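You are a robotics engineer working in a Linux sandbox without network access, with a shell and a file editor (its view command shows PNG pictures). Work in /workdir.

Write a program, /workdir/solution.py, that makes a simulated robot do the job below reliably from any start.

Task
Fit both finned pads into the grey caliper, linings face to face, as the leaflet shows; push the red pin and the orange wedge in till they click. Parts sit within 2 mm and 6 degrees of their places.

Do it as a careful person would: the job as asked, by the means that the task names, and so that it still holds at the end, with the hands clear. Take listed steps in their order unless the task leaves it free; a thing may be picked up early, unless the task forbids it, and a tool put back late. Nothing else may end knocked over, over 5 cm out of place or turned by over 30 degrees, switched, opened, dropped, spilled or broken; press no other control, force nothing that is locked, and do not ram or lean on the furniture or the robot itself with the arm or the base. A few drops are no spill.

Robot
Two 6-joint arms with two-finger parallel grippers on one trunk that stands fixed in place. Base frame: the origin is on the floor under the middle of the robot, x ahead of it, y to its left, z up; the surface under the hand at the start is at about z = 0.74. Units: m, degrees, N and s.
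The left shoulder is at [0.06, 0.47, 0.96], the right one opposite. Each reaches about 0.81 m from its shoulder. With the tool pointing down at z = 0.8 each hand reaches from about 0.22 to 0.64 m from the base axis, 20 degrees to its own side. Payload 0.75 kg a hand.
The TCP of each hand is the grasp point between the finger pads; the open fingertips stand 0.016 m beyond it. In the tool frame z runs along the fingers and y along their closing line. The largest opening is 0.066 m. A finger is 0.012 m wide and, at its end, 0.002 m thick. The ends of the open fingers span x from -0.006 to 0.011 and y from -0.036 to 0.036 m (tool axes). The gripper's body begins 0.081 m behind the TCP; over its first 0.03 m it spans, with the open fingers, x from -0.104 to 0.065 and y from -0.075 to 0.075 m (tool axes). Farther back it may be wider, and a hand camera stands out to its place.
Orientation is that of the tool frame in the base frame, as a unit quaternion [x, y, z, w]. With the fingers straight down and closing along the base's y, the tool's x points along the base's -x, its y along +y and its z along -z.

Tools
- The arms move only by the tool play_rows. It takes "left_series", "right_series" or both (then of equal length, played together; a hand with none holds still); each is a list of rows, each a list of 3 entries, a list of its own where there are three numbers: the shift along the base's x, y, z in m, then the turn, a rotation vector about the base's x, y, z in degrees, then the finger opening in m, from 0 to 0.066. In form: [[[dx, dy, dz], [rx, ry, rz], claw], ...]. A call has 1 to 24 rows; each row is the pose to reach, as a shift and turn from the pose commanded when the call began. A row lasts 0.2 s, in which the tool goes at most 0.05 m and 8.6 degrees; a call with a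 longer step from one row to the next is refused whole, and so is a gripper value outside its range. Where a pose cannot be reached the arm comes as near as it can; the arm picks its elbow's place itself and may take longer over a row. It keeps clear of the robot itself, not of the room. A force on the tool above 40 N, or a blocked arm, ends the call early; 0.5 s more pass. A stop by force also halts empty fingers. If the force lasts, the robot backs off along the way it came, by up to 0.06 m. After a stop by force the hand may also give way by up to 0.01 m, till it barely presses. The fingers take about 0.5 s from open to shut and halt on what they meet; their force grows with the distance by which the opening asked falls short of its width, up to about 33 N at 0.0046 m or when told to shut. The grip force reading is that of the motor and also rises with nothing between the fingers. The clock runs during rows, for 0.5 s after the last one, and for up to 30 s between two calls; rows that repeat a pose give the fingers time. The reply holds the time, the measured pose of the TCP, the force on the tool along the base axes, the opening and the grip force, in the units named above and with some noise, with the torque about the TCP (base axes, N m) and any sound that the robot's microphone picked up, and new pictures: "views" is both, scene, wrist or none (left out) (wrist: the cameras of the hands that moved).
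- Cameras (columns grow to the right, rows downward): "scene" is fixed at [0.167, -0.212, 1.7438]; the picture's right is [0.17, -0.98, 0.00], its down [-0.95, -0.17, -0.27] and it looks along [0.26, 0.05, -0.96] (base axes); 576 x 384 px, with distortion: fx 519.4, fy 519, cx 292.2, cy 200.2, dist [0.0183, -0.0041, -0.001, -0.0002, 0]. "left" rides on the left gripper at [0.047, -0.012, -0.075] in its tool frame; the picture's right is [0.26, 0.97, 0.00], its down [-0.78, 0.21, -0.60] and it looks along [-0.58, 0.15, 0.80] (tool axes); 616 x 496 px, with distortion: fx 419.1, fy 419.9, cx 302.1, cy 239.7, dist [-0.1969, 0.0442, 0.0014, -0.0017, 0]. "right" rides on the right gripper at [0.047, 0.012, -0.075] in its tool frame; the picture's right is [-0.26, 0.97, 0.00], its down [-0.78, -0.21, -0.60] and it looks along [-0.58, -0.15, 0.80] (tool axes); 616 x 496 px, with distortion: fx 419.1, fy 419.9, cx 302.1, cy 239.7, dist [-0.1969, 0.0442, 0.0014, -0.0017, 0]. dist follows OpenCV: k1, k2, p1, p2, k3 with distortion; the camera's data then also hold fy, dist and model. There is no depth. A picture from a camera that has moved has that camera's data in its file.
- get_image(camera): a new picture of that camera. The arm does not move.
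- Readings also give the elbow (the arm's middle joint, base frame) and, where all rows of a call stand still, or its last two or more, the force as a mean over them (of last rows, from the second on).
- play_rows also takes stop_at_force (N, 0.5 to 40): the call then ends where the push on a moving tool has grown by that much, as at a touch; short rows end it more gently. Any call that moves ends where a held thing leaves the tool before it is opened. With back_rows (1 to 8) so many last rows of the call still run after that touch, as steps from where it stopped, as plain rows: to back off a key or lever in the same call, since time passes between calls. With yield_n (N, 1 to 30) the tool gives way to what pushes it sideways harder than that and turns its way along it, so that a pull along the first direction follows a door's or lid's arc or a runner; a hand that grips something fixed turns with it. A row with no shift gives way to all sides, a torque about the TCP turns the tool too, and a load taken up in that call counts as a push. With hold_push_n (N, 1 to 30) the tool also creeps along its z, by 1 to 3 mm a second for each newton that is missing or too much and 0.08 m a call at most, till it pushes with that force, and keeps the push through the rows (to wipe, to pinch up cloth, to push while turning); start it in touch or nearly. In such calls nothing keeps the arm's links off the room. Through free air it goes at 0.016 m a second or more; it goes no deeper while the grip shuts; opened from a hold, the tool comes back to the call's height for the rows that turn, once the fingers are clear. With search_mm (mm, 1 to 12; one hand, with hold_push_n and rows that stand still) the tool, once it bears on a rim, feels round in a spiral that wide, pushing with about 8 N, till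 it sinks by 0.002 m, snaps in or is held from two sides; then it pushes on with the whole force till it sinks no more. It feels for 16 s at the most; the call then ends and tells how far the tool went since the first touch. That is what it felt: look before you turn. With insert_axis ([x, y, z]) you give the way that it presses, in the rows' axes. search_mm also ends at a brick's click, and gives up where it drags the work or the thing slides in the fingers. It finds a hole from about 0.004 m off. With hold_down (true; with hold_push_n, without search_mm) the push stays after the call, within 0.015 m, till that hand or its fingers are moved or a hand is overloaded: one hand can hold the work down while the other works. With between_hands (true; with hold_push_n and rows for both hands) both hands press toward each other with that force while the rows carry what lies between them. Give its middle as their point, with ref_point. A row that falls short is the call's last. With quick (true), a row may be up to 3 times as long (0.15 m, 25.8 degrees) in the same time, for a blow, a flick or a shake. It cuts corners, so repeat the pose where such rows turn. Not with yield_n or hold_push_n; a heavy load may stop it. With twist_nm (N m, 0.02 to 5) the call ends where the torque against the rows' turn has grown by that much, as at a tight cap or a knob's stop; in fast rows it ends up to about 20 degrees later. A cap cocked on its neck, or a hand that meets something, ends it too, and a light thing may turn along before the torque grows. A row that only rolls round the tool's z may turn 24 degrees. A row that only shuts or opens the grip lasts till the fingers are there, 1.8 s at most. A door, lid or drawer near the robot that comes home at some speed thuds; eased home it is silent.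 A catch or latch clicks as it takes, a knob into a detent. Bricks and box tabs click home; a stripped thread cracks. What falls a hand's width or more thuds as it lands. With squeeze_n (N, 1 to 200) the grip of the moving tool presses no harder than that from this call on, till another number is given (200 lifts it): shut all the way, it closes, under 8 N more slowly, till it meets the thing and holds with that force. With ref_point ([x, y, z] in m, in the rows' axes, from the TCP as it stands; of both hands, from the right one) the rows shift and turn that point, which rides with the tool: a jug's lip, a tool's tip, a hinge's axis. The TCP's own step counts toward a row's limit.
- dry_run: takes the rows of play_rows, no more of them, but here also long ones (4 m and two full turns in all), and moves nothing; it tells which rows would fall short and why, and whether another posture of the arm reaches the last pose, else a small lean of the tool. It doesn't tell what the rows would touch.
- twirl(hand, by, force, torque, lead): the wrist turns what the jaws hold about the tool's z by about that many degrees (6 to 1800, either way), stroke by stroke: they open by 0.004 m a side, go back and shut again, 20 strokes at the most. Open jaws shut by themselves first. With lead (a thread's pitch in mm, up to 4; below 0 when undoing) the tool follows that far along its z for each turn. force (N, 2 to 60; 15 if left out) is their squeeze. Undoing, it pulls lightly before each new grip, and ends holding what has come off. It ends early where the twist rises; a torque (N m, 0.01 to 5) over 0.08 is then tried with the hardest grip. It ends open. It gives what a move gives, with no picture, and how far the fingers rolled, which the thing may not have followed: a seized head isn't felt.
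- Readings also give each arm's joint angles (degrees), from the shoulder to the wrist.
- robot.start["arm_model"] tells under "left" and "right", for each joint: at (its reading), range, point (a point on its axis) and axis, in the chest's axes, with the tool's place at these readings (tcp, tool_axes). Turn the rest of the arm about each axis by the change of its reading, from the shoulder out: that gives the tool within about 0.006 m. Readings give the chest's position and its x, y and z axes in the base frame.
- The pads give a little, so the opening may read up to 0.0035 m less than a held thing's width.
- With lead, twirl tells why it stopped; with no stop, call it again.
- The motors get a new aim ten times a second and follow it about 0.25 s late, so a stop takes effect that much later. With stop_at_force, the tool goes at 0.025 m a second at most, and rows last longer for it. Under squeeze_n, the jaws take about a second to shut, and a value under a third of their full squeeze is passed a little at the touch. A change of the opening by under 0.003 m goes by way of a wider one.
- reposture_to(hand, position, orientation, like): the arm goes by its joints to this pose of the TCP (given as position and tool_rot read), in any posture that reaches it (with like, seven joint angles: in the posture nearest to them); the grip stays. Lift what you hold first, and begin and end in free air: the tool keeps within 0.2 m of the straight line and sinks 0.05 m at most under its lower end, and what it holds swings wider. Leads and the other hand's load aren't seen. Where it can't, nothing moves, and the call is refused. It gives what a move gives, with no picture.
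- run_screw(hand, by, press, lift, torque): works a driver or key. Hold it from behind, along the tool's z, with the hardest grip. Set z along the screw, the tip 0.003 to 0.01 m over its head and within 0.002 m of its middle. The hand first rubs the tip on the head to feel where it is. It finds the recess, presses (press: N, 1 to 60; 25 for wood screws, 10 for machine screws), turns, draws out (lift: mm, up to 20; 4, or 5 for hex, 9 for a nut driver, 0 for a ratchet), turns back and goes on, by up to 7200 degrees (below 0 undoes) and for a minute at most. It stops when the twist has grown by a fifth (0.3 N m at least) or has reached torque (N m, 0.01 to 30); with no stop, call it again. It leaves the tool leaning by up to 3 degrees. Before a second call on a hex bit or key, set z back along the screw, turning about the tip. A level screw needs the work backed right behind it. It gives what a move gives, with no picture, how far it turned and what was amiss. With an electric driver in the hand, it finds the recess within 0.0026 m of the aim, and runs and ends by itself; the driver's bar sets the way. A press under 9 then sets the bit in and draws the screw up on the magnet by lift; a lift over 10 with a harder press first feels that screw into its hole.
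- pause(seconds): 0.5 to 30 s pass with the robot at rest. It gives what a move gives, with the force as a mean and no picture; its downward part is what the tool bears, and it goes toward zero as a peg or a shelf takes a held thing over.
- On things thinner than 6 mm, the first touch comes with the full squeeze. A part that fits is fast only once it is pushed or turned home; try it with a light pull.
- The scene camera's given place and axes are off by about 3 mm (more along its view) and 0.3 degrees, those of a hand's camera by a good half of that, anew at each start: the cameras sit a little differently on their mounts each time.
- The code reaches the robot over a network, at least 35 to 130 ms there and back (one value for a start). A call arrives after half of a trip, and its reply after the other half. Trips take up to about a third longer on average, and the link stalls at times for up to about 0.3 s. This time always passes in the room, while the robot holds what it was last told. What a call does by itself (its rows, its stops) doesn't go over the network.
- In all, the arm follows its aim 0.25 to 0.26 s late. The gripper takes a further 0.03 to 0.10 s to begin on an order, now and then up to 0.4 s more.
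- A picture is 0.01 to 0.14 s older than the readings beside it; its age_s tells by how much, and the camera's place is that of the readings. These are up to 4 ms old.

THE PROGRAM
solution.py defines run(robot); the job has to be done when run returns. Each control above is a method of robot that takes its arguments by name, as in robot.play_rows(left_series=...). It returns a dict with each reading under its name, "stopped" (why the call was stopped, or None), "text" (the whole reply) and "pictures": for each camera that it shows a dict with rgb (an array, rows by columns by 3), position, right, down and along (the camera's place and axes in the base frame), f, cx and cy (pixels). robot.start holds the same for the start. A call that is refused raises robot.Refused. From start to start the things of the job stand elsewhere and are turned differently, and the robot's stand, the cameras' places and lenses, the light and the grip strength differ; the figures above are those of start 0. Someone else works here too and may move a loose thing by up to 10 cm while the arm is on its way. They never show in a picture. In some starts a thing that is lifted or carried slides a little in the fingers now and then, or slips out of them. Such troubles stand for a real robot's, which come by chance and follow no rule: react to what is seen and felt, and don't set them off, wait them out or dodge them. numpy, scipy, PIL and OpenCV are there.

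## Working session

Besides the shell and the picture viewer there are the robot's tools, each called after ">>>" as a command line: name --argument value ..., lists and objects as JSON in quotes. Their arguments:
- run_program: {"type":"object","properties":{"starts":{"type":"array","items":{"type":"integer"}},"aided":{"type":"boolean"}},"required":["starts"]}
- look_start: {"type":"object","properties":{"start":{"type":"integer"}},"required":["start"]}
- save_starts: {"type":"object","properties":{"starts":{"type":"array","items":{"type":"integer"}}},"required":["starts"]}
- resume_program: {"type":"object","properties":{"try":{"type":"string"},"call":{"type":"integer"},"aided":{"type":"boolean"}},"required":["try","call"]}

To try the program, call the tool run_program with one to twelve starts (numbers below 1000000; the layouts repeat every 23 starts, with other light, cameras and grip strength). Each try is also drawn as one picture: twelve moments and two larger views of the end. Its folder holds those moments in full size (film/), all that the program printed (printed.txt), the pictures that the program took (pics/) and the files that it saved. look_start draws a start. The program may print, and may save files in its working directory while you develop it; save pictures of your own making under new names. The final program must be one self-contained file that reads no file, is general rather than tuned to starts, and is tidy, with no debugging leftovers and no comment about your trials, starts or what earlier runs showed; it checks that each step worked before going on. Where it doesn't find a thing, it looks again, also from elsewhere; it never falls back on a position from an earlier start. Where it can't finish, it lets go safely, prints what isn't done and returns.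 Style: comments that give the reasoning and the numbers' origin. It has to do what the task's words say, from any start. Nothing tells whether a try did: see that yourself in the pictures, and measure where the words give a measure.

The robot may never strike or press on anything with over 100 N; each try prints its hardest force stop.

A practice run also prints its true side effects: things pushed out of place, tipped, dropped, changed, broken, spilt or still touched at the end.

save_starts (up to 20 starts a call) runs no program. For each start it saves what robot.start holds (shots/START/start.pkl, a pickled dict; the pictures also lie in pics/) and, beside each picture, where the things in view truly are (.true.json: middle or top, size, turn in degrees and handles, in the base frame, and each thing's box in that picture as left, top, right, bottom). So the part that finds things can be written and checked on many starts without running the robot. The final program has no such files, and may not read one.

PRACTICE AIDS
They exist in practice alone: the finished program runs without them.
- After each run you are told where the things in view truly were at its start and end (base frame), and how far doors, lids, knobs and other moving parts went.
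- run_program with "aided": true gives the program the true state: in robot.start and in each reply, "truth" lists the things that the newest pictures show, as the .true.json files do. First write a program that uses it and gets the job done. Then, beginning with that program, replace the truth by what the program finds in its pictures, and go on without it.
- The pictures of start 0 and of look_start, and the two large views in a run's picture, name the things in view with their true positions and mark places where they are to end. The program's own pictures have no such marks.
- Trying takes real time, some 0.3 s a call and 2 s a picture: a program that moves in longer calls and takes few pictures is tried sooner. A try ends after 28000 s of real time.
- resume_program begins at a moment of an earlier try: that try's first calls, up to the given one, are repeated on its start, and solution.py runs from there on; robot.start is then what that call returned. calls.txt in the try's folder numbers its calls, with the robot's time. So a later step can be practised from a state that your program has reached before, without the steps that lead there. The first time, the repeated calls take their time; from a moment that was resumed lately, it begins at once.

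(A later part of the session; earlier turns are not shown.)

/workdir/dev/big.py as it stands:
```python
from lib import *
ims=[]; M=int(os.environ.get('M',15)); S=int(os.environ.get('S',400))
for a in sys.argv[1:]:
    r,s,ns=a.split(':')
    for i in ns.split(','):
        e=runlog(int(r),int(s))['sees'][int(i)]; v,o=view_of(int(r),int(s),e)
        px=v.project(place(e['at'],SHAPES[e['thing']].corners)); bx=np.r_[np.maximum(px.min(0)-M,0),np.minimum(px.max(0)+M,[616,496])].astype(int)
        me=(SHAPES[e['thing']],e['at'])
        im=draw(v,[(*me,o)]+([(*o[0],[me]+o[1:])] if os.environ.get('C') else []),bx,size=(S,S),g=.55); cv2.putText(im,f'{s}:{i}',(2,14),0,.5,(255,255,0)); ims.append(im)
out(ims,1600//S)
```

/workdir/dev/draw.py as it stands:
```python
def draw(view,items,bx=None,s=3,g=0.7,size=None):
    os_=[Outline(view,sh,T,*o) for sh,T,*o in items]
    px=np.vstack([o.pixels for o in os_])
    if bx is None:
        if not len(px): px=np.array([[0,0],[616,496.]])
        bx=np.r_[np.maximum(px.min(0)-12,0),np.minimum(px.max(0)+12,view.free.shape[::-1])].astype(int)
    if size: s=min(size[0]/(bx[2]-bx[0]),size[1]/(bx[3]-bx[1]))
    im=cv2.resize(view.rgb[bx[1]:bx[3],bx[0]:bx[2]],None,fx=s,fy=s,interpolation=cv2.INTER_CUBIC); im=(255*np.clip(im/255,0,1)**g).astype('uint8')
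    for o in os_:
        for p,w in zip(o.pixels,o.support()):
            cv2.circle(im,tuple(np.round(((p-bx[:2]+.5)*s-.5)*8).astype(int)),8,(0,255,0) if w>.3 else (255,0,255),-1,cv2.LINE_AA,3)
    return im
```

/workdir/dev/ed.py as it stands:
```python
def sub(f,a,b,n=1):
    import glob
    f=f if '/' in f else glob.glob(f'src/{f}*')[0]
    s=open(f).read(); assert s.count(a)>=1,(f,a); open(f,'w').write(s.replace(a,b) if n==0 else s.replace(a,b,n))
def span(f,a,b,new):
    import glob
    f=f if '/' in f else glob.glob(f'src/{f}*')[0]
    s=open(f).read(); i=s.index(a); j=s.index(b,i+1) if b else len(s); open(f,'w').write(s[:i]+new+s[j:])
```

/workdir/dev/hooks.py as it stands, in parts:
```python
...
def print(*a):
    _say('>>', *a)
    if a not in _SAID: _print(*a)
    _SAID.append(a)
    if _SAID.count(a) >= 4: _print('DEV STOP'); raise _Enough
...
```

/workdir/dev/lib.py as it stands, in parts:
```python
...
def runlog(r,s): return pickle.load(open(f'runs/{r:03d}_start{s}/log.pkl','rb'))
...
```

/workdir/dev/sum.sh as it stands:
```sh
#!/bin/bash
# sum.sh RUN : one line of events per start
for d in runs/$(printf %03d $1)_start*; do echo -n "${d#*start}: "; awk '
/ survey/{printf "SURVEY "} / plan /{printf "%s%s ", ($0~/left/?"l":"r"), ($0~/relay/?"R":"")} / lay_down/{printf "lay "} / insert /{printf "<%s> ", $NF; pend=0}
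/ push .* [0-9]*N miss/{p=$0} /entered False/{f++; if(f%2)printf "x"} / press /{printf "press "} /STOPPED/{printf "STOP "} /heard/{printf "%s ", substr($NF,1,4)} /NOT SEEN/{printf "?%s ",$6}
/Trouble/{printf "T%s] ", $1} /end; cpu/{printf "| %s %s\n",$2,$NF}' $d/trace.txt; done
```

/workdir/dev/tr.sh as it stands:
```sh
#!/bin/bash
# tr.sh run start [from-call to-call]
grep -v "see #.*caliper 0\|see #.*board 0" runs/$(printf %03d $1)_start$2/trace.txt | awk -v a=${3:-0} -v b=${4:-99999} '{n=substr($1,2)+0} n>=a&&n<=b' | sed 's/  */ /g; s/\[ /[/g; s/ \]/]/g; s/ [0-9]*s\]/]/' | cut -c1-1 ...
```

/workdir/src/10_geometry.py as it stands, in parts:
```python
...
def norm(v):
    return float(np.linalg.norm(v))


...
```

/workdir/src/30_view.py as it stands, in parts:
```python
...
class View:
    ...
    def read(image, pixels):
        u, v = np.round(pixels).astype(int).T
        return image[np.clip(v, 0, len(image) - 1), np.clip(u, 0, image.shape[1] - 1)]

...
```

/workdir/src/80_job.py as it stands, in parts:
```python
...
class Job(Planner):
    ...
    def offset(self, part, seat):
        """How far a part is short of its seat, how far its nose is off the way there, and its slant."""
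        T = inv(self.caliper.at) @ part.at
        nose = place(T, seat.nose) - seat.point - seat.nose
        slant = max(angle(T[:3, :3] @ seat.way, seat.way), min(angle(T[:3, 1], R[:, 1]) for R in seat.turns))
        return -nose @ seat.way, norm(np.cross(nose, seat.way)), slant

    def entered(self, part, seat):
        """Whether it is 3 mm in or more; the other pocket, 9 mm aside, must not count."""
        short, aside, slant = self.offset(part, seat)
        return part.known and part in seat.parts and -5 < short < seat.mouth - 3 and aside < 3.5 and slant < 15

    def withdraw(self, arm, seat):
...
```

>>> run_program --starts '[236,259,240,263,247,243,252,246]'

```text
start 236: the program ran to its end; ended at 603 s after 255 calls; force stops 0; side effects: none; picture: runs/043_start236/film.png
truly, at the start (base frame, m): finned pad middle [0.456, 0.273, 0.743], turned 124.0 degrees; finned pad middle [0.293, -0.039, 0.743], turned -173.0 degrees; pad pin middle [0.393, -0.069, 0.766], turned 10.0 degrees; transport wedge middle [0.463, -0.077, 0.779], turned -93.0 degrees; pad board middle [0.4, 0.215, 0.752], turned -90.0 degrees; chain box middle [0.325, -0.23, 0.754], turned -2.0 degrees; pin board middle [0.428, -0.075, 0.754], turned -93.0 degrees; address label middle [0.49, -0.29, 0.815], turned -90.0 degrees; bar end stopper middle [0.35, 0.442, 0.768], turned -90.0 degrees; cleat box middle [0.31, -0.31, 0.753], turned 3.0 degrees; label feeder middle [0.516, -0.29, 0.777], turned -90.0 degrees; brake leaflet middle [0.661, 0.12, 0.873], turned -96.0 degrees; sealant bottle middle [0.285, -0.385, 0.777], turned -90.0 degrees; lock collar middle [0.35, 0.503, 0.772], turned 2.0 degrees; rim tape roll middle [0.37, -0.385, 0.753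], turned -90.0 degrees; right grip rest middle [0.35, 0.56, 0.756], turned -90.0 degrees
truly, at the end (base frame, m): finned pad middle [0.45, 0.087, 0.834], turned 90.0 degrees; finned pad middle [0.45, 0.073, 0.834], turned -90.0 degrees; pad pin middle [0.45, 0.072, 0.837], turned 0.0 degrees; transport wedge middle [0.45, 0.08, 0.847], turned 90.0 degrees; sealant bottle middle [0.285, -0.385, 0.777], turned -90.0 degrees; cleat box middle [0.31, -0.31, 0.753], turned 3.0 degrees; bar end stopper middle [0.35, 0.442, 0.768], turned -90.0 degrees; rim tape roll middle [0.37, -0.385, 0.753], turned -90.0 degrees; address label middle [0.49, -0.29, 0.815], turned -90.0 degrees; chain box middle [0.325, -0.23, 0.754], turned -2.0 degrees; lock collar middle [0.35, 0.503, 0.772], turned 2.0 degrees; pad board middle [0.4, 0.215, 0.752], turned -90.0 degrees; label feeder middle [0.516, -0.29, 0.777], turned -90.0 degrees; shipping carton left bottom flap middle [0.328, -0.535, 0.748], turned to 0.0 degrees (shut 90.0, open 0.0); shipping carton left wall middle [0.415, -0.535, 0.748], turned to 2.0 degrees (shut 90.0, open 0.0); right grip rest middle [0.35, 0.56, 0.756], turned -90.0 degrees
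truly, parts that move: shipping carton left bottom flap turns from 90 (shut) to 0 (open) degrees: 0 at the start, 0 to 0 on the way, 0 at the end; shipping carton left wall turns from 90 (shut) to 0 (open) degrees: 2 at the start, 2 to 2 on the way, 2 at the end; shipping carton front bottom flap turns from 90 (shut) to 0 (open) degrees: 0 at the start, 0 to 0 on the way, 0 at the end
Both pads, the pin and the wedge are fitted.

start 259: the program ran to its end; ended at 811 s after 322 calls; force stops 0; side effects: none; picture: runs/043_start259/film.png
truly, at the start (base frame, m): finned pad middle [0.456, 0.273, 0.743], turned 125.0 degrees; finned pad middle [0.293, -0.039, 0.743], turned -173.0 degrees; pad pin middle [0.393, -0.069, 0.766], turned 10.0 degrees; transport wedge middle [0.463, -0.077, 0.779], turned -93.0 degrees; chain box middle [0.325, -0.23, 0.754], turned -2.0 degrees; pin board middle [0.428, -0.074, 0.754], turned -93.0 degrees; address label middle [0.49, -0.29, 0.815], turned -90.0 degrees; pad board middle [0.4, 0.215, 0.752], turned -90.0 degrees; cleat box middle [0.31, -0.31, 0.753], turned 3.0 degrees; label feeder middle [0.516, -0.29, 0.777], turned -90.0 degrees; sealant bottle middle [0.285, -0.385, 0.777], turned -90.0 degrees; rim tape roll middle [0.37, -0.385, 0.753], turned -90.0 degrees; bar end stopper middle [0.35, 0.442, 0.768], turned -90.0 degrees; brake leaflet middle [0.661, 0.12, 0.873], turned -96.0 degrees; lock collar middle [0.35, 0.504, 0.772], turned 2.0 degrees
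truly, at the end (base frame, m): finned pad middle [0.45, 0.087, 0.834], turned 90.0 degrees; finned pad middle [0.45, 0.073, 0.834], turned -90.0 degrees; pad pin middle [0.45, 0.072, 0.836], turned 0.0 degrees; transport wedge middle [0.45, 0.08, 0.847], turned 90.0 degrees; sealant bottle middle [0.285, -0.385, 0.777], turned -90.0 degrees; cleat box middle [0.31, -0.31, 0.753], turned 3.0 degrees; bar end stopper middle [0.35, 0.442, 0.768], turned -90.0 degrees; rim tape roll middle [0.37, -0.385, 0.753], turned -90.0 degrees; address label middle [0.49, -0.29, 0.815], turned -90.0 degrees; chain box middle [0.325, -0.23, 0.754], turned -2.0 degrees; pad board middle [0.4, 0.215, 0.752], turned -90.0 degrees; label feeder middle [0.516, -0.29, 0.777], turned -90.0 degrees; shipping carton left bottom flap middle [0.328, -0.535, 0.748], turned to 0.0 degrees (shut 90.0, open 0.0); shipping carton left wall middle [0.415, -0.535, 0.748], turned to 2.0 degrees (shut 90.0, open 0.0); right grip rest middle [0.35, 0.56, 0.756], turned -90.0 degrees; shipping carton front bottom flap middle [0.324, -0.565, 0.742], turned to 0.0 degrees (shut 90.0, open 0.0)
truly, parts that move: shipping carton left bottom flap turns from 90 (shut) to 0 (open) degrees: 0 at the start, 0 to 0 on the way, 0 at the end; shipping carton left wall turns from 90 (shut) to 0 (open) degrees: 2 at the start, 2 to 2 on the way, 2 at the end; shipping carton front bottom flap turns from 90 (shut) to 0 (open) degrees: 0 at the start, 0 to 0 on the way, 0 at the end
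Trouble: the wedge is no longer where it was.
Both pads, the pin and the wedge are fitted.

start 240: the program ran to its end; ended at 766 s after 295 calls; force stops 0; side effects: none; picture: runs/043_start240/film.png
truly, at the start (base frame, m): finned pad middle [0.481, -0.063, 0.743], turned -94.0 degrees; finned pad middle [0.401, -0.057, 0.743], turned 150.0 degrees; pad pin middle [0.315, -0.19, 0.766], turned 19.0 degrees; transport wedge middle [0.385, -0.187, 0.779], turned -84.0 degrees; pad board middle [0.45, 0.015, 0.752], turned -90.0 degrees; bar end stopper middle [0.4, 0.242, 0.768], turned -90.0 degrees; chain box middle [0.375, -0.43, 0.754], turned -2.0 degrees; address label middle [0.54, -0.49, 0.815], turned -90.0 degrees; pin board middle [0.351, -0.19, 0.754], turned -84.0 degrees; cleat box middle [0.36, -0.51, 0.753], turned 3.0 degrees; lock collar middle [0.4, 0.303, 0.772], turned 2.0 degrees; sealant bottle middle [0.335, -0.585, 0.777], turned -90.0 degrees; label feeder middle [0.566, -0.49, 0.777], turned -90.0 degrees; rim tape roll middle [0.42, -0.585, 0.753], turned -90.0 degrees; brake leaflet middle [0.705, -0.122, 0.873], turned -97.0 degrees; right grip rest middle [0.4, 0.36, 0.756], turned -90.0 degrees
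truly, at the end (base frame, m): finned pad middle [0.5, -0.113, 0.835], turned 90.0 degrees; finned pad middle [0.5, -0.127, 0.834], turned -90.0 degrees; pad pin middle [0.5, -0.127, 0.837], turned -179.0 degrees; transport wedge middle [0.5, -0.12, 0.847], turned 90.0 degrees; chain box middle [0.375, -0.43, 0.754], turned -2.0 degrees; pin board middle [0.35, -0.19, 0.754], turned -84.0 degrees; cleat box middle [0.36, -0.51, 0.753], turned 3.0 degrees; address label middle [0.54, -0.49, 0.815], turned -90.0 degrees; sealant bottle middle [0.335, -0.585, 0.777], turned -90.0 degrees; rim tape roll middle [0.42, -0.585, 0.753], turned -90.0 degrees; label feeder middle [0.566, -0.49, 0.777], turned -90.0 degrees
Trouble: the pad is no longer where it was.
Both pads, the pin and the wedge are fitted.

start 263: the program ran to its end; ended at 1264 s after 441 calls; force stops 0; side effects: none; picture: runs/043_start263/film.png
truly, at the start (base frame, m): finned pad middle [0.481, -0.062, 0.743], turned -94.0 degrees; finned pad middle [0.401, -0.057, 0.743], turned 150.0 degrees; pad pin middle [0.315, -0.189, 0.766], turned 20.0 degrees; transport wedge middle [0.385, -0.187, 0.779], turned -84.0 degrees; pad board middle [0.45, 0.015, 0.752], turned -90.0 degrees; bar end stopper middle [0.4, 0.242, 0.768], turned -90.0 degrees; pin board middle [0.351, -0.189, 0.754], turned -84.0 degrees; lock collar middle [0.4, 0.304, 0.772], turned 2.0 degrees; chain box middle [0.375, -0.43, 0.754], turned -2.0 degrees; address label middle [0.54, -0.49, 0.815], turned -90.0 degrees; cleat box middle [0.36, -0.51, 0.753], turned 3.0 degrees; right grip rest middle [0.4, 0.36, 0.756], turned -90.0 degrees; flanged grip middle [0.4, 0.397, 0.772], turned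 -3.0 degrees
truly, at the end (base frame, m): finned pad middle [0.5, -0.113, 0.834], turned 90.0 degrees; finned pad middle [0.5, -0.127, 0.834], turned -90.0 degrees; pad pin middle [0.5, -0.127, 0.836], turned -180.0 degrees; transport wedge middle [0.5, -0.12, 0.847], turned 90.0 degrees; flanged grip middle [0.4, 0.397, 0.772], turned -3.0 degrees; lock collar middle [0.4, 0.304, 0.772], turned 2.0 degrees; bar end stopper middle [0.4, 0.242, 0.768], turned -90.0 degrees; right grip rest middle [0.4, 0.36, 0.756], turned -90.0 degrees; chain box middle [0.375, -0.43, 0.754], turned -2.0 degrees; pin board middle [0.351, -0.189, 0.754], turned -84.0 degrees; cleat box middle [0.36, -0.51, 0.753], turned 3.0 degrees; address label middle [0.54, -0.49, 0.815], turned -90.0 degrees; sealant bottle middle [0.335, -0.585, 0.777], turned -90.0 degrees; rim tape roll middle [0.42, -0.585, 0.753], turned -90.0 degrees; label feeder middle [0.566, -0.49, 0.777], turned -90.0 degrees
Trouble: the right hand does not hold the pin.
Trouble: the wedge is not to be found.
Both pads, the pin and the wedge are fitted.

start 247: the program ran to its end; ended at 553 s after 244 calls; force stops 0; side effects: none; picture: runs/043_start247/film.png
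truly, at the start (base frame, m): finned pad middle [0.469, 0.155, 0.743], turned 149.0 degrees; finned pad middle [0.456, -0.157, 0.743], turned -68.0 degrees; pad pin middle [0.329, -0.028, 0.766], turned 12.0 degrees; transport wedge middle [0.399, -0.035, 0.779], turned -92.0 degrees; chain box middle [0.325, -0.23, 0.754], turned -2.0 degrees; pin board middle [0.364, -0.033, 0.754], turned -92.0 degrees; address label middle [0.49, -0.29, 0.815], turned -90.0 degrees; cleat box middle [0.31, -0.31, 0.753], turned 3.0 degrees; label feeder middle [0.516, -0.29, 0.777], turned -90.0 degrees; pad board middle [0.399, 0.215, 0.752], turned -90.0 degrees; sealant bottle middle [0.285, -0.385, 0.777], turned -90.0 degrees; rim tape roll middle [0.37, -0.385, 0.753], turned -90.0 degrees; bar end stopper middle [0.35, 0.442, 0.768], turned -90.0 degrees; brake leaflet middle [0.641, 0.212, 0.873], turned -78.0 degrees
truly, at the end (base frame, m): finned pad middle [0.45, 0.073, 0.834], turned -90.0 degrees; finned pad middle [0.45, 0.087, 0.834], turned 90.0 degrees; pad pin middle [0.45, 0.073, 0.837], turned -1.0 degrees; transport wedge middle [0.45, 0.08, 0.847], turned -90.0 degrees; sealant bottle middle [0.285, -0.385, 0.777], turned -90.0 degrees; cleat box middle [0.31, -0.31, 0.753], turned 3.0 degrees; bar end stopper middle [0.35, 0.442, 0.768], turned -90.0 degrees; rim tape roll middle [0.37, -0.385, 0.753], turned -90.0 degrees; address label middle [0.49, -0.29, 0.815], turned -90.0 degrees; chain box middle [0.325, -0.23, 0.754], turned -2.0 degrees; lock collar middle [0.35, 0.503, 0.772], turned 2.0 degrees; pad board middle [0.399, 0.215, 0.752], turned -90.0 degrees; label feeder middle [0.516, -0.29, 0.777], turned -90.0 degrees; shipping carton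 left bottom flap middle [0.328, -0.535, 0.748], turned to 0.0 degrees (shut 90.0, open 0.0); shipping carton left wall middle [0.415, -0.535, 0.748], turned to 2.0 degrees (shut 90.0, open 0.0); right grip rest middle [0.35, 0.56, 0.756], turned -90.0 degrees
truly, parts that move: shipping carton left bottom flap turns from 90 (shut) to 0 (open) degrees: 0 at the start, 0 to 0 on the way, 0 at the end; shipping carton left wall turns from 90 (shut) to 0 (open) degrees: 2 at the start, 2 to 2 on the way, 2 at the end; shipping carton front bottom flap turns from 90 (shut) to 0 (open) degrees: 0 at the start, 0 to 0 on the way, 0 at the end; shipping carton left top flap turns from 90 (shut) to 0 (open) degrees: 0 at the start, 0 to 0 on the way, 0 at the end
Both pads, the pin and the wedge are fitted.

start 243: the program ran to its end; ended at 687 s after 317 calls; force stops 0; side effects: none; picture: runs/043_start243/film.png
truly, at the start (base frame, m): finned pad middle [0.431, 0.297, 0.743], turned -6.0 degrees; finned pad middle [0.341, 0.128, 0.743], turned -61.0 degrees; pad pin middle [0.366, -0.053, 0.766], turned -20.0 degrees; transport wedge middle [0.422, -0.095, 0.779], turned -124.0 degrees; pad board middle [0.45, 0.215, 0.752], turned -90.0 degrees; pin board middle [0.393, -0.075, 0.754], turned -124.0 degrees; bar end stopper middle [0.4, 0.442, 0.768], turned -90.0 degrees; chain box middle [0.375, -0.23, 0.754], turned -2.0 degrees; lock collar middle [0.4, 0.504, 0.772], turned 2.0 degrees; cleat box middle [0.36, -0.31, 0.753], turned 3.0 degrees; address label middle [0.54, -0.29, 0.815], turned -90.0 degrees; sealant bottle middle [0.335, -0.385, 0.777], turned -90.0 degrees
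truly, at the end (base frame, m): finned pad middle [0.5, 0.087, 0.834], turned 90.0 degrees; finned pad middle [0.5, 0.073, 0.834], turned -90.0 degrees; pad pin middle [0.5, 0.073, 0.837], turned 0.0 degrees; transport wedge middle [0.5, 0.08, 0.847], turned -90.0 degrees; sealant bottle middle [0.335, -0.385, 0.777], turned -90.0 degrees; cleat box middle [0.36, -0.31, 0.753], turned 3.0 degrees; bar end stopper middle [0.4, 0.442, 0.768], turned -90.0 degrees; chain box middle [0.375, -0.23, 0.754], turned -2.0 degrees; rim tape roll middle [0.42, -0.385, 0.753], turned -90.0 degrees; address label middle [0.54, -0.29, 0.815], turned -90.0 degrees; pad board middle [0.45, 0.215, 0.752], turned -90.0 degrees; shipping carton left bottom flap middle [0.378, -0.535, 0.748], turned to 0.0 degrees (shut 90.0, open 0.0); label feeder middle [0.566, -0.29, 0.777], turned -90.0 degrees; right grip rest middle [0.4, 0.56, 0.756], turned -90.0 degrees; shipping carton front bottom flap middle [0.374, -0.565, 0.742], turned to 0.0 degrees (shut 90.0, open 0.0); flanged grip middle [0.4, 0.597, 0.772], turned -3.0 degrees
truly, parts that move: shipping carton left bottom flap turns from 90 (shut) to 0 (open) degrees: 0 at the start, 0 to 0 on the way, 0 at the end; shipping carton front bottom flap turns from 90 (shut) to 0 (open) degrees: 0 at the start, 0 to 0 on the way, 0 at the end; shipping carton left wall turns from 90 (shut) to 0 (open) degrees: 2 at the start, 2 to 2 on the way, 2 at the end
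Both pads, the pin and the wedge are fitted.

start 252: the program ran to its end; ended at 737 s after 300 calls; force stops 0; side effects: none; picture: runs/043_start252/film.png
truly, at the start (base frame, m): finned pad middle [0.364, 0.289, 0.743], turned -8.0 degrees; finned pad middle [0.521, 0.193, 0.743], turned -46.0 degrees; pad pin middle [0.362, -0.026, 0.766], turned 12.0 degrees; transport wedge middle [0.432, -0.032, 0.779], turned -92.0 degrees; pin board middle [0.397, -0.031, 0.754], turned -92.0 degrees; chain box middle [0.375, -0.18, 0.754], turned -2.0 degrees; bar end stopper middle [0.4, 0.492, 0.768], turned -90.0 degrees; pad board middle [0.45, 0.265, 0.752], turned -90.0 degrees; address label middle [0.54, -0.24, 0.815], turned -90.0 degrees; cleat box middle [0.36, -0.26, 0.753], turned 3.0 degrees; lock collar middle [0.4, 0.554, 0.772], turned 2.0 degrees; label feeder middle [0.566, -0.24, 0.777], turned -90.0 degrees; sealant bottle middle [0.335, -0.335, 0.777], turned -90.0 degrees; rim tape roll middle [0.42, -0.335, 0.753], turned -90.0 degrees; right grip rest middle [0.4, 0.61, 0.756], turned -90.0 degrees; flanged grip middle [0.4, 0.647, 0.772], turned -3.0 degrees
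truly, at the end (base frame, m): finned pad middle [0.5, 0.123, 0.834], turned -90.0 degrees; finned pad middle [0.5, 0.137, 0.834], turned 90.0 degrees; pad pin middle [0.5, 0.123, 0.837], turned 0.0 degrees; transport wedge middle [0.5, 0.13, 0.847], turned -91.0 degrees; sealant bottle middle [0.335, -0.335, 0.777], turned -90.0 degrees; cleat box middle [0.36, -0.26, 0.753], turned 3.0 degrees; rim tape roll middle [0.42, -0.335, 0.753], turned -90.0 degrees; bar end stopper middle [0.4, 0.492, 0.768], turned -90.0 degrees; shipping carton left bottom flap middle [0.378, -0.485, 0.748], turned to 0.0 degrees (shut 90.0, open 0.0); chain box middle [0.375, -0.18, 0.754], turned -2.0 degrees; pad board middle [0.45, 0.265, 0.752], turned -90.0 degrees; address label middle [0.54, -0.24, 0.815], turned -90.0 degrees; shipping carton front bottom flap middle [0.374, -0.515, 0.742], turned to 0.0 degrees (shut 90.0, open 0.0); lock collar middle [0.4, 0.554, 0.772], turned 2.0 degrees; shipping carton left wall middle [0.465, -0.485, 0.748], turned to 2.0 degrees (shut 90.0, open 0.0); shipping carton middle [0.465, -0.515, 0.742], turned -90.0 degrees
truly, parts that move: shipping carton left bottom flap turns from 90 (shut) to 0 (open) degrees: 0 at the start, 0 to 0 on the way, 0 at the end; shipping carton front bottom flap turns from 90 (shut) to 0 (open) degrees: 0 at the start, 0 to 0 on the way, 0 at the end; shipping carton left wall turns from 90 (shut) to 0 (open) degrees: 2 at the start, 2 to 2 on the way, 2 at the end; shipping carton left top flap turns from 90 (shut) to 0 (open) degrees: 0 at the start, 0 to 0 on the way, 0 at the end; shipping carton front top flap turns from 90 (shut) to 0 (open) degrees: 0 at the start, 0 to 0 on the way, 0 at the end
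Both pads, the pin and the wedge are fitted.

start 246: the program ran to its end; ended at 588 s after 249 calls; force stops 0; side effects: none; picture: runs/043_start246/film.png
truly, at the start (base frame, m): finned pad middle [0.386, -0.058, 0.743], turned 130.0 degrees; finned pad middle [0.565, -0.248, 0.743], turned -143.0 degrees; pad pin middle [0.43, -0.227, 0.766], turned -14.0 degrees; transport wedge middle [0.49, -0.264, 0.779], turned -118.0 degrees; pad board middle [0.45, 0.015, 0.752], turned -90.0 degrees; bar end stopper middle [0.4, 0.242, 0.768], turned -90.0 degrees; pin board middle [0.459, -0.247, 0.754], turned -118.0 degrees; chain box middle [0.375, -0.43, 0.754], turned -2.0 degrees; lock collar middle [0.4, 0.304, 0.772], turned 2.0 degrees; address label middle [0.54, -0.49, 0.815], turned -90.0 degrees; cleat box middle [0.36, -0.51, 0.753], turned 3.0 degrees
truly, at the end (base frame, m): finned pad middle [0.5, -0.127, 0.834], turned -90.0 degrees; finned pad middle [0.5, -0.113, 0.835], turned 90.0 degrees; pad pin middle [0.5, -0.128, 0.836], turned 1.0 degrees; transport wedge middle [0.5, -0.12, 0.847], turned -89.0 degrees; lock collar middle [0.4, 0.304, 0.772], turned 2.0 degrees; flanged grip middle [0.4, 0.397, 0.772], turned -3.0 degrees; bar end stopper middle [0.4, 0.242, 0.768], turned -90.0 degrees; chain box middle [0.375, -0.43, 0.754], turned -2.0 degrees; right grip rest middle [0.4, 0.36, 0.756], turned -90.0 degrees; cleat box middle [0.36, -0.51, 0.753], turned 3.0 degrees; pin board middle [0.459, -0.247, 0.754], turned -117.0 degrees; address label middle [0.54, -0.49, 0.815], turned -90.0 degrees; sealant bottle middle [0.335, -0.585, 0.777], turned -90.0 degrees; rim tape roll middle [0.42, -0.585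, 0.753], turned -90.0 degrees; label feeder middle [0.566, -0.49, 0.777], turned -90.0 degrees
Both pads, the pin and the wedge are fitted.
```

```bash
cd /workdir && cp -r src keep/src043; bash dev/sum.sh 43; bash dev/tr.sh 43 263 | grep -v "entered\|push" | awk '/take pin/{f=1} f' | cut -c1-110 | head -70
```

```text
236: SURVEY l <pad> lR lay r <pad> r <pin> snap rR lay r <wedge> snap | 603s] 150s
240: SURVEY ?caliper rR lay r ?pad T[72] SURVEY r <pad> lR lay r <pad> r <pin> snap r <wedge> snap pop' snap | 766s] 228s
243: SURVEY l <pad> xxlR lay r <pad> xxr <pin> press snap l <wedge> snap | 687s] 139s
246: SURVEY rR lay r <pad> r <pad> xr <pin> snap r <wedge> snap | 588s] 150s
247: SURVEY l <pad> r <pad> xxr <pin> press snap r <wedge> snap | 553s] 139s
252: SURVEY l <pad> lR lay rR lay lR lay l <pad> r <pin> press snap ?pin l <wedge> snap pop' press snap | 737s] 154s
259: SURVEY l <pad> lR lay r <pad> r <pin> snap rR lay r ?wedge T[211] SURVEY ?wedge ?wedge lR lay r <wedge> snap pop' press snap | 810s] 215s
263: SURVEY ?caliper rR lay r <pad> lR lay r <pad> r <pin> STOP T[206] SURVEY ?pin ?pin ?pin r <pin> press snap T[357] SURVEY r <wedge> snap pop' press snap | 1264s] 562s
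[175] take pin right 
[177] see #93 r pin 0.59 n99 [0.2 -0. 0. 0.3 0. -0.2]
[179] see #95 r pin 0.56 n90 [-0.2 0. -0.1 0.1 -0. -0.1]
[184] insert right pin
[185] see #97 r pin 0.41 n22 [-0.1 0.3 1.7 2.8 0.4 1.1]
[187] see #99 r pin 0.34 n19 [-1.2 0.5 -0.5 -1.8 0. 3.]
[189] see #101 l pin 0.53 n127 [-0.1 1.9 2.1 3.4 0. 0.3]
[191] see #103 r pin 0.37 n20 [-0.1 -0.2 -0.7 -0.5 0. 0.9]
[192] see #105 l pin 0.55 n130 [-0.1 -0.3 0.6 0.4 0. 0.]
[196] see #107 l pin 0.52 n111 [0.1 0.7 -0.2 -0.4 -0. 0.]
[206] STOPPED
[206] >> Trouble: the right hand does not hold the pin.
[208] measure pin pin
[214] survey
[236] see #116 r wedge 0.52 n205 [-0.1 -0.1 -0.3 1.5 -0.3 -1.]
[236] see #117 r pin NOT SEEN 
[236] see #118 r pin NOT SEEN 
[236] see #119 r pin NOT SEEN 
[236] inspect pin
[240] see #122 r pin 0.47 n149 [-0.4 -0.8 -0.2 0.3 -1.1 -0.6]
[240] see #123 r pin 0.53 n103 [-0.1 0.4 0.1 -0.3 0.8 -0.2]
[240] NO PLAN
[240] slide 
[247] inspect pin
[251] see #126 r pin 0.33 n98 [0.3 1.5 0.5 0.7 2. -3.4]
[251] see #127 r pin 0.32 n95 [0.1 -0.1 0.2 -0.2 -0.7 -0.4]
[251] NO PLAN
[251] slide 
[258] inspect pin
[262] see #132 r pin 0.46 n144 [-0.3 0.3 -0.3 -0.1 -1. -0.2]
[262] see #133 r pin 0.54 n90 [0. -0.1 0.5 0. 0.5 0.3]
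[262] NO PLAN
[262] slide 
[269] inspect pin
[273] see #136 r pin 0.44 n152 [-0. 1.6 0.8 0.2 -1.5 2.8]
[273] see #137 r pin 0.42 n85 [0. 0.2 -0.9 0. 0.7 0.3]
[273] NO PLAN
[273] slide 
[280] inspect pin
[284] see #140 r pin 0.52 n146 [-0.8 -1. -0.8 -0.2 1.3 -3.2]
[284] see #141 r pin 0.49 n150 [0.5 0.2 -0.7 -0.2 1.9 0.2]
[284] NO PLAN
[284] slide 
[291] inspect pin
[297] see #144 r pin 0.43 n109 [-0. 0.1 -0.1 0.2 -0.8 0.9]
[297] see #145 r pin 0.42 n146 [0. -0. -0.9 -1.2 7. -3.2]
[297] plan pin [485. -150. 743.] right w8 lean 34 skew -29 2s
[297] take pin right 
[299] see #147 r pin 0.58 n126 [-0.5 -1.4 -0.1 0. -0.1 0.1]
[301] see #149 r pin 0.55 n111 [0.1 0.1 -0. 0. -0.2 -0.]
[304] insert right pin
[305] see #151 r pin 0.68 n63 [0.2 -0.7 0.3 0. -1.2 -1.]
[307] see #153 r pin 0.65 n64 [-0.1 0.1 1.2 2.9 0. 0.4]
[309] see #155 l pin 0.58 n132 [0.1 0.3 -0. 1. 0. 0.1]
[311] see #157 r pin 0.64 n64 [-0. 0. 0.1 0.5 0. 0.1]
[312] see #159 l pin 0.55 n136 [0. 0.1 0.2 0.4 0. 0.2]
[315] see #161 l pin 0.53 n114 [-0.1 -0.7 -0.2 -0.2 0. 0.3]
[330] measure pin pin
[336] see #164 r pin 0.55 n61 [0. 0.6 0.2 0.1 0. -0.1]
[336] see #165 r pin 0.42 n59 [-0.1 -0.3 -0. -0.1 -0. -0.]
[336] press pin pin
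[346] !! ['heard: snap']
[348] measure pin pin
[353] see #168 r pin 0.54 n55 [-0. 0.4 0.1 0.1 0. -0.]
[353] see #169 r pin 0.43 n53 [0. -0.1 0. -0.1 -0. 0.1]
[353] inspect wedge
[357] >> Trouble: the wedge is not to be found.
[357] survey
[380] see #180 r wedge 0.53 n217 [0. 1.2 0.5 -2.6 -0.5 -1.2]
[380] inspect wedge
```

```bash
cd /workdir && bash dev/tr.sh 43 263 175 208 | cut -c1-150; python3 - <<'E'
exec(open('dev/lib.py').read())
L=runlog(43,263)['log']
print(L[206][2]['stopped'])
E
M=70 S=420 python3 dev/big.py 43:263:95,97,103,105,107,108
```

```text
[175] see #90 r pin 0.50 n137 [-0.5 -0.8 -0.1 -0.9 -0.1 0.3]
[175] see #91 r pin 0.56 n105 [0.3 0.4 0. 0. -0. -0.1]
[175] plan pin [312. -184. 766.] right w8 lean 38 skew 0 1s
[175] take pin right 
[177] see #93 r pin 0.59 n99 [0.2 -0. 0. 0.3 0. -0.2]
[179] see #95 r pin 0.56 n90 [-0.2 0. -0.1 0.1 -0. -0.1]
[184] insert right pin
[185] see #97 r pin 0.41 n22 [-0.1 0.3 1.7 2.8 0.4 1.1]
[187] see #99 r pin 0.34 n19 [-1.2 0.5 -0.5 -1.8 0. 3.]
[189] see #101 l pin 0.53 n127 [-0.1 1.9 2.1 3.4 0. 0.3]
[191] see #103 r pin 0.37 n20 [-0.1 -0.2 -0.7 -0.5 0. 0.9]
[192] see #105 l pin 0.55 n130 [-0.1 -0.3 0.6 0.4 0. 0.]
[195] push [-0.5 9.1 -0.5] 0N miss [0.3 -2.1 -1.9] F [-15.0, -8.5, 2.9] w 6.5 q2 92
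[196] see #107 l pin 0.52 n111 [0.1 0.7 -0.2 -0.4 -0. 0.]
[196] entered True nose [0.5 -35.5 -2.6] tail [0.6 -35.5 -2.1]
[197] push [-0.6 3.5 2.] 0N miss [0.6 -3.5 -2.7] F [14.5, 1.7, -6.7] w 6.5 q2 92
[198] push [-0.6 3.5 2.7] 3N miss [-0.2 -3.3 -1.6] F [2.9, -5.4, -8.8] w 6.5 q2 92
[199] push [0.2 3.5 1.6] 6N miss [-0.2 -3.2 -1.2] F [-15.1, -16.2, 1.3] w 6.5 q2 92
[200] push [0.2 3.5 1.2] 9N miss [1.2 -3.3 0.] F [-14.8, -19.9, 3.2] w 6.5 q2 92
[201] push [-1.2 3.5 -0.] 12N miss [1. -0.7 1.] F [-3.6, -18.5, 5.2] w 6.5 q2 91
[202] push [-1.1 3.5 -1.] 12N miss [0.5 -2.9 1.] F [-7.6, -21.5, 5.6] w 6.5 q2 91
[203] push [-0.5 3.5 -1.] 15N miss [-0.4 -1.7 0.8] F [-8.7, -25.3, 6.0] w 6.5 q2 91
[204] push [0.4 3.5 -0.8] 15N miss [-1. 2.2 2.3] F [-14.5, -22.8, 6.0] w 6.5 q2 91
[206] STOPPED
[206] push [0.9 3.5 -2.3] 13N miss [-12.9 20.2 1.4] F [-4.6, -2.0, -2.3] w 0.0 q2 90
[206] >> Trouble: the right hand does not hold the pin.
[208] measure pin pin
None
```

View /workdir/v/a.png

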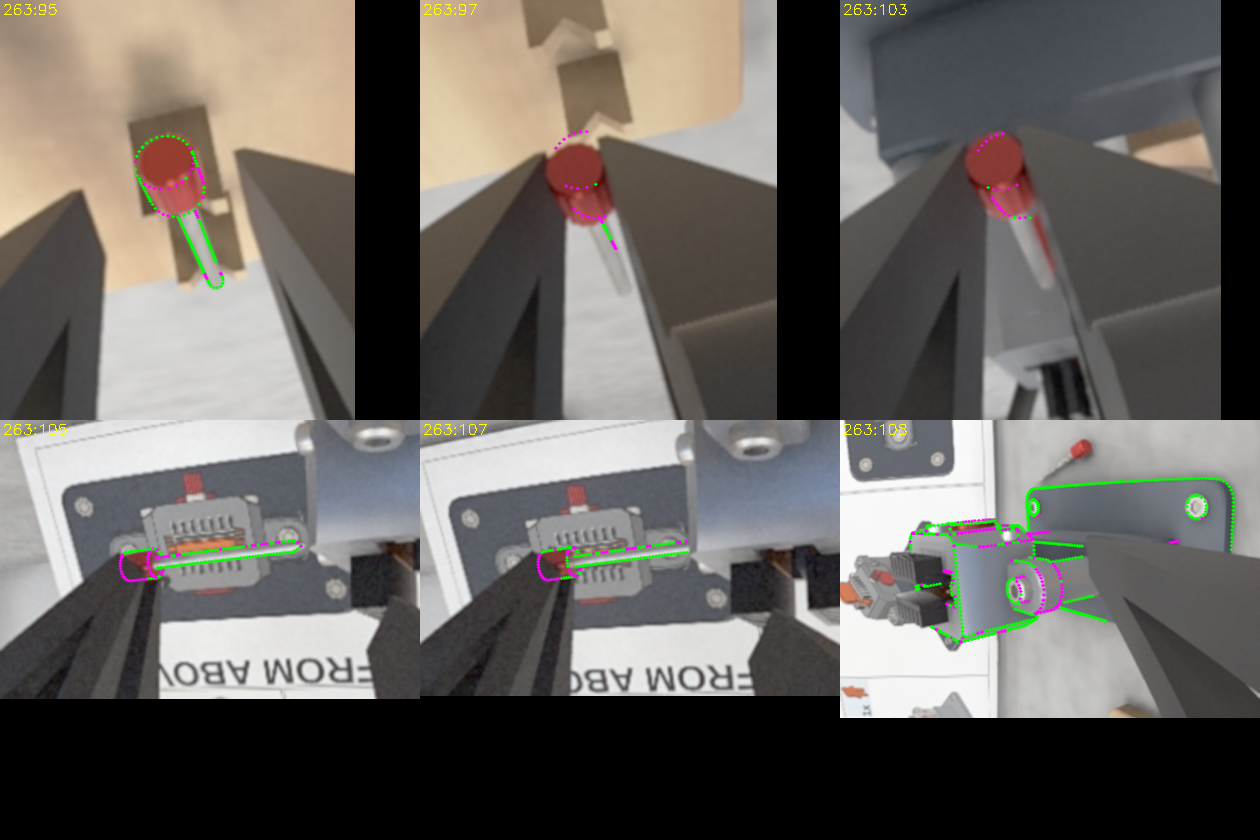

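```bash
cd /workdir && cat > dev/pin2.py <<'E'
import re,glob,sys,numpy as np
what=sys.argv[1]; rows=[]
vec=lambda s:np.array(s.split(),float)
for f in sorted(glob.glob('runs/0[234]*/trace.txt')):
    if int(f[5:8])<int(sys.argv[2]): continue
    tr=open(f).read().split('\n'); on=False
    for k,l in enumerate(tr):
        if '] insert ' in l: on=l.endswith(what)
        if on and 'entered True' in l:
            on=False; nose=vec(re.findall(r'nose \[(.*?)\]',l)[0]); s=''; gone=0; ax=1 if what=='pin' else 2; sg=1 if what=='pin' else -1; F=0
            for m in tr[k+1:]:
                if 'measure' in m or 'Trouble' in m: s+=' TROUBLE'*('Trouble' in m); break
                if ' push ' in m:
                    a,N,b=re.findall(r'push \[(.*?)\] (\d+)N miss \[(.*?)\]',m)[0]
                    if gone<6: F=max(F,int(N)); s+=' %sN'%N
                    gone+=sg*(vec(a)+vec(b))[ax]
            rows.append((round(float(np.linalg.norm(np.delete(nose,ax))),1),f[5:-10].replace('_start',':'),str(nose),F,s,round(gone)))
for r in sorted(rows):
    if r[0]>1.15 or r[3]>3: print(*r)
print(len(rows))
E
python3 dev/pin2.py pin 23; bash dev/sum.sh 36 | cut -c1-200
```

```text
1.2 029:113 [  1.  -35.5  -0.6] 0  0N 0N 0N 35
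1.3 023:40 [  1.3 -34.7   0.2] 3  0N 3N 32
1.4 043:259 [  1.  -33.3   1. ] 0  0N 0N 33
2.6 043:263 [  0.5 -35.5  -2.6] 15  0N 3N 6N 9N 12N 12N 15N 15N TROUBLE 35
2.8 028:32 [  0.9 -37.9  -2.6] 12  0N 3N 6N 9N 12N TROUBLE 53
56
188: SURVEY l <pad> rR lay r <pad> xxxr <pin> press snap r <wedge> snap pop' press snap | 685s] 215s
190: SURVEY l <pad> lR lay r <pad> xr <pin> snap T[194] T[198] rR lay r <wedge> snap | 652s] 220s
197: SURVEY l <pad> press lR lay r <pad> r <pin> press snap T[213] SURVEY l <wedge> snap | 701s] 242s
206: SURVEY l <pad> lR lay rR lay l <pad> r <pin> snap l <wedge> snap pop' press snap | 664s] 194s
```

```bash
cd /workdir && python3 dev/pin2.py pad 23; python3 dev/pin2.py wedge 23; grep -h -B1 "entered False" runs/0[234]*/trace.txt | grep -A1 " l pin \| r pin " | grep entered | sed 's/  */ /g' | head -30
```

```text
1.2 028:20 [-1.2  0.1  0.3] 0  0
135
1.2 043:236 [ 0.   1.2 29. ] 0  0N 29
1.2 043:247 [ 0.2 -1.2 26.6] 0  0N 0N 27
1.3 029:113 [ 0.6 -1.1 28.2] 0  0N 0N 27
1.4 023:32 [ 1.3 -0.6 30.2] 3  0N 3N 30
1.4 025:70 [-1.4  0.1 28.1] 0  0N 0N 28
1.4 025:77 [ 0.5 -1.3 27.4] 0  0N 0N 28
1.4 043:252 [-1.4  0.1 28. ] 0  0N 0N 27
1.5 030:160 [-0.4 -1.4 29.4] 0  0N 0N 30
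1.5 031:164 [-0.5  1.4 28.8] 3  0N 3N 29
1.5 041:206 [-1.4  0.5 27.6] 0  0N 0N 28
1.8 025:75 [ 1.8  0.4 27.9] 0  0N 0N 28
1.9 043:240 [-1.7  0.8 29. ] 0  0N 0N 29
2.8 036:197 [ 2.   2.  26.8] 0  0N 0N 27
53
[140 351s] entered False nose [-120.7 -129.5 -70.2] tail [-147.9 -121.5 -70.5]
[149 371s] entered False nose [-120.4 -130.2 -41.6] tail [-147.7 -122.1 -41.7]
[198 514s] entered False nose [-78.8 -98.5 -70. ] tail [-79.3 -98.5 -70.6]
[205 530s] entered False nose [-78.2 -96.8 -42.6] tail [-78.8 -96.8 -43.9]
[158 423s] entered False nose [ -66.3 -134.6 -70.4] tail [ -56.9 -133.7 -70.8]
[166 442s] entered False nose [ -64.9 -132.7 -41.6] tail [ -55.9 -131.9 -41.9]
[227 517s] entered False nose [ 0.3 -38.9 3.9] tail [ -0.6 -38.8 0.4]
[240 537s] entered False nose [ -0.6 -39.7 3.7] tail [ 0.1 -39.5 -0.6]
[353 987s] entered False nose [ 0.2 -38.1 -0.4] tail [ 0.4 -38.1 -1. ]
```

```bash
cd /workdir && cat > /tmp/e5.py <<'E'
exec(open('dev/ed.py').read())
sub('80','''        """Whether it is 3 mm in or more; the other pocket, 9 mm aside, must not count."""
        short, aside, slant = self.offset(part, seat)
        return part.known and part in seat.parts and -5 < short < seat.mouth - 3 and aside < 3.5 and slant < 15
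''','''        """Whether it is 3 mm in or more."""
        short, aside, slant = self.offset(part, seat)
        # The other pocket lies 9 mm aside; the pin's point jams if it misses the bore, of radius 2 mm.
        astray = aside > (2 if part is self.pin else 3.5) or slant > 15
        return part.known and part in seat.parts and -5 < short < seat.mouth - 3 and not astray
''')
E
grep -q astray.= src/80_job.py || python3 /tmp/e5.py; grep -n -A6 "def entered" src/80_job.py
python3 - <<'E'
import re,glob,numpy as np
A=[]
for f in sorted(glob.glob('runs/0[234]*/trace.txt')):
    if int(f[5:8])<23: continue
    on=False
    for l in open(f):
        if 'measure pin' in l: on=True
        elif on and 'entered' in l:
            v=np.array(re.findall(r'nose \[(.*?)\]',l)[0].split(),float); A.append((round(float(np.hypot(v[0],v[2])),1),float(v[1]))); on=False
        elif 'inspect' in l or 'survey' in l: on=False
print(len(A),sorted(A)[-8:])
E
bash dev/tr.sh 43 259 190 250 | grep -v "entered\|push" | cut -c1-110;  bash dev/tr.sh 43 240 60 105 | grep -v "entered\|push" | cut -c1-110
```

```text
131:    def entered(self, part, seat):
132-        """Whether it is 3 mm in or more."""
133-        short, aside, slant = self.offset(part, seat)
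134-        # The other pocket lies 9 mm aside; the pin's point jams if it misses the bore, of radius 2 mm.
135-        astray = aside > (2 if part is self.pin else 3.5) or slant > 15
136-        return part.known and part in seat.parts and -5 < short < seat.mouth - 3 and not astray
137-
79 [(0.9, -13.8), (0.9, -12.5), (0.9, 0.5), (1.0, -5.5), (1.0, 0.3), (1.1, 0.5), (1.1, 0.6), (1.2, 0.1)]
[192] lay_down right 
[193] see #106 r wedge 0.47 n190 [-0.3 0.4 -0.1 -0.2 0.4 0.2]
[200] inspect wedge
[206] see #108 l wedge 0.53 n264 [0.4 0.1 0.1 -0.8 -0.9 -0.2]
[206] see #109 l wedge 0.54 n322 [-0.2 0. 0.1 0.9 1. 0.]
[206] plan wedge [290. 80. 742.] right w28 lean 50 skew 0 0s
[206] take wedge right 
[211] see #110 r wedge NOT SEEN 
[211] >> Trouble: the wedge is no longer where it was.
[211] survey
[234] see #117 l wedge NOT SEEN 
[234] see #118 r wedge NOT SEEN 
[234] see #119 r wedge 0.41 n114 [-1.3 3.2 -2.1 -15.9 -1. 1.]
[234] inspect wedge
[241] see #122 l wedge 0.55 n264 [-0.5 -0.2 0.3 0.5 -2.4 0.1]
[241] see #123 r wedge 0.53 n294 [0.2 -0.1 0.1 -0.3 2.1 -0.2]
[241] plan wedge [350. 110. 742.] left w28 lean 100 skew 0 relay 2s
[241] take wedge left 
[245] see #124 l wedge 0.50 n320 [0.3 -0.3 0. 0.2 -0.8 0.2]
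[247] see #125 l wedge 0.46 n285 [0. 0.2 0.2 -0.6 -0.1 0.2]
[64] see #31 l pad 0.65 n335 [-1.4 -1.4 -0. 0.8 -3.9 0.]
[64] see #32 r pad 0.60 n404 [0.7 0.5 1. -0.4 2.8 -0.4]
[64] inspect pad
[70] see #37 l pad 0.60 n320 [-0.6 -0.2 -1. -0.6 -2.3 0.2]
[70] see #38 r pad 0.38 n333 [-0.1 0.2 1.1 -0.3 0.5 -0.]
[70] plan first pad [305. 39. 744.] right w28 lean 68 skew 0 0s
[70] take pad right 
[72] see #39 r pad NOT SEEN 
[72] >> Trouble: the pad is no longer where it was.
[72] survey
[94] see #46 l wedge 0.43 n200 [-0.6 -0.3 0.2 2. -0.2 0.4]
[94] see #47 l pin 0.57 n151 [-0.8 -0.2 0.1 0.1 0. -0.4]
[94] inspect pad
[99] see #50 r pad 0.61 n312 [-2.2 1.2 -0.1 -2. -1.4 -0.7]
[99] see #51 l pad 0.45 n404 [0.5 -0.2 1.7 1.4 1. 0.2]
[99] inspect pad
[103] see #56 l pad 0.58 n331 [1.1 -0.2 -0.5 -0.2 -1. -0.1]
[103] see #57 l pad 0.50 n318 [-0.6 0.5 1.5 -0.1 0.3 0.]
[103] plan first pad [365. -9. 745.] right w28 lean 76 skew 0 0s
[103] take pad right 
```

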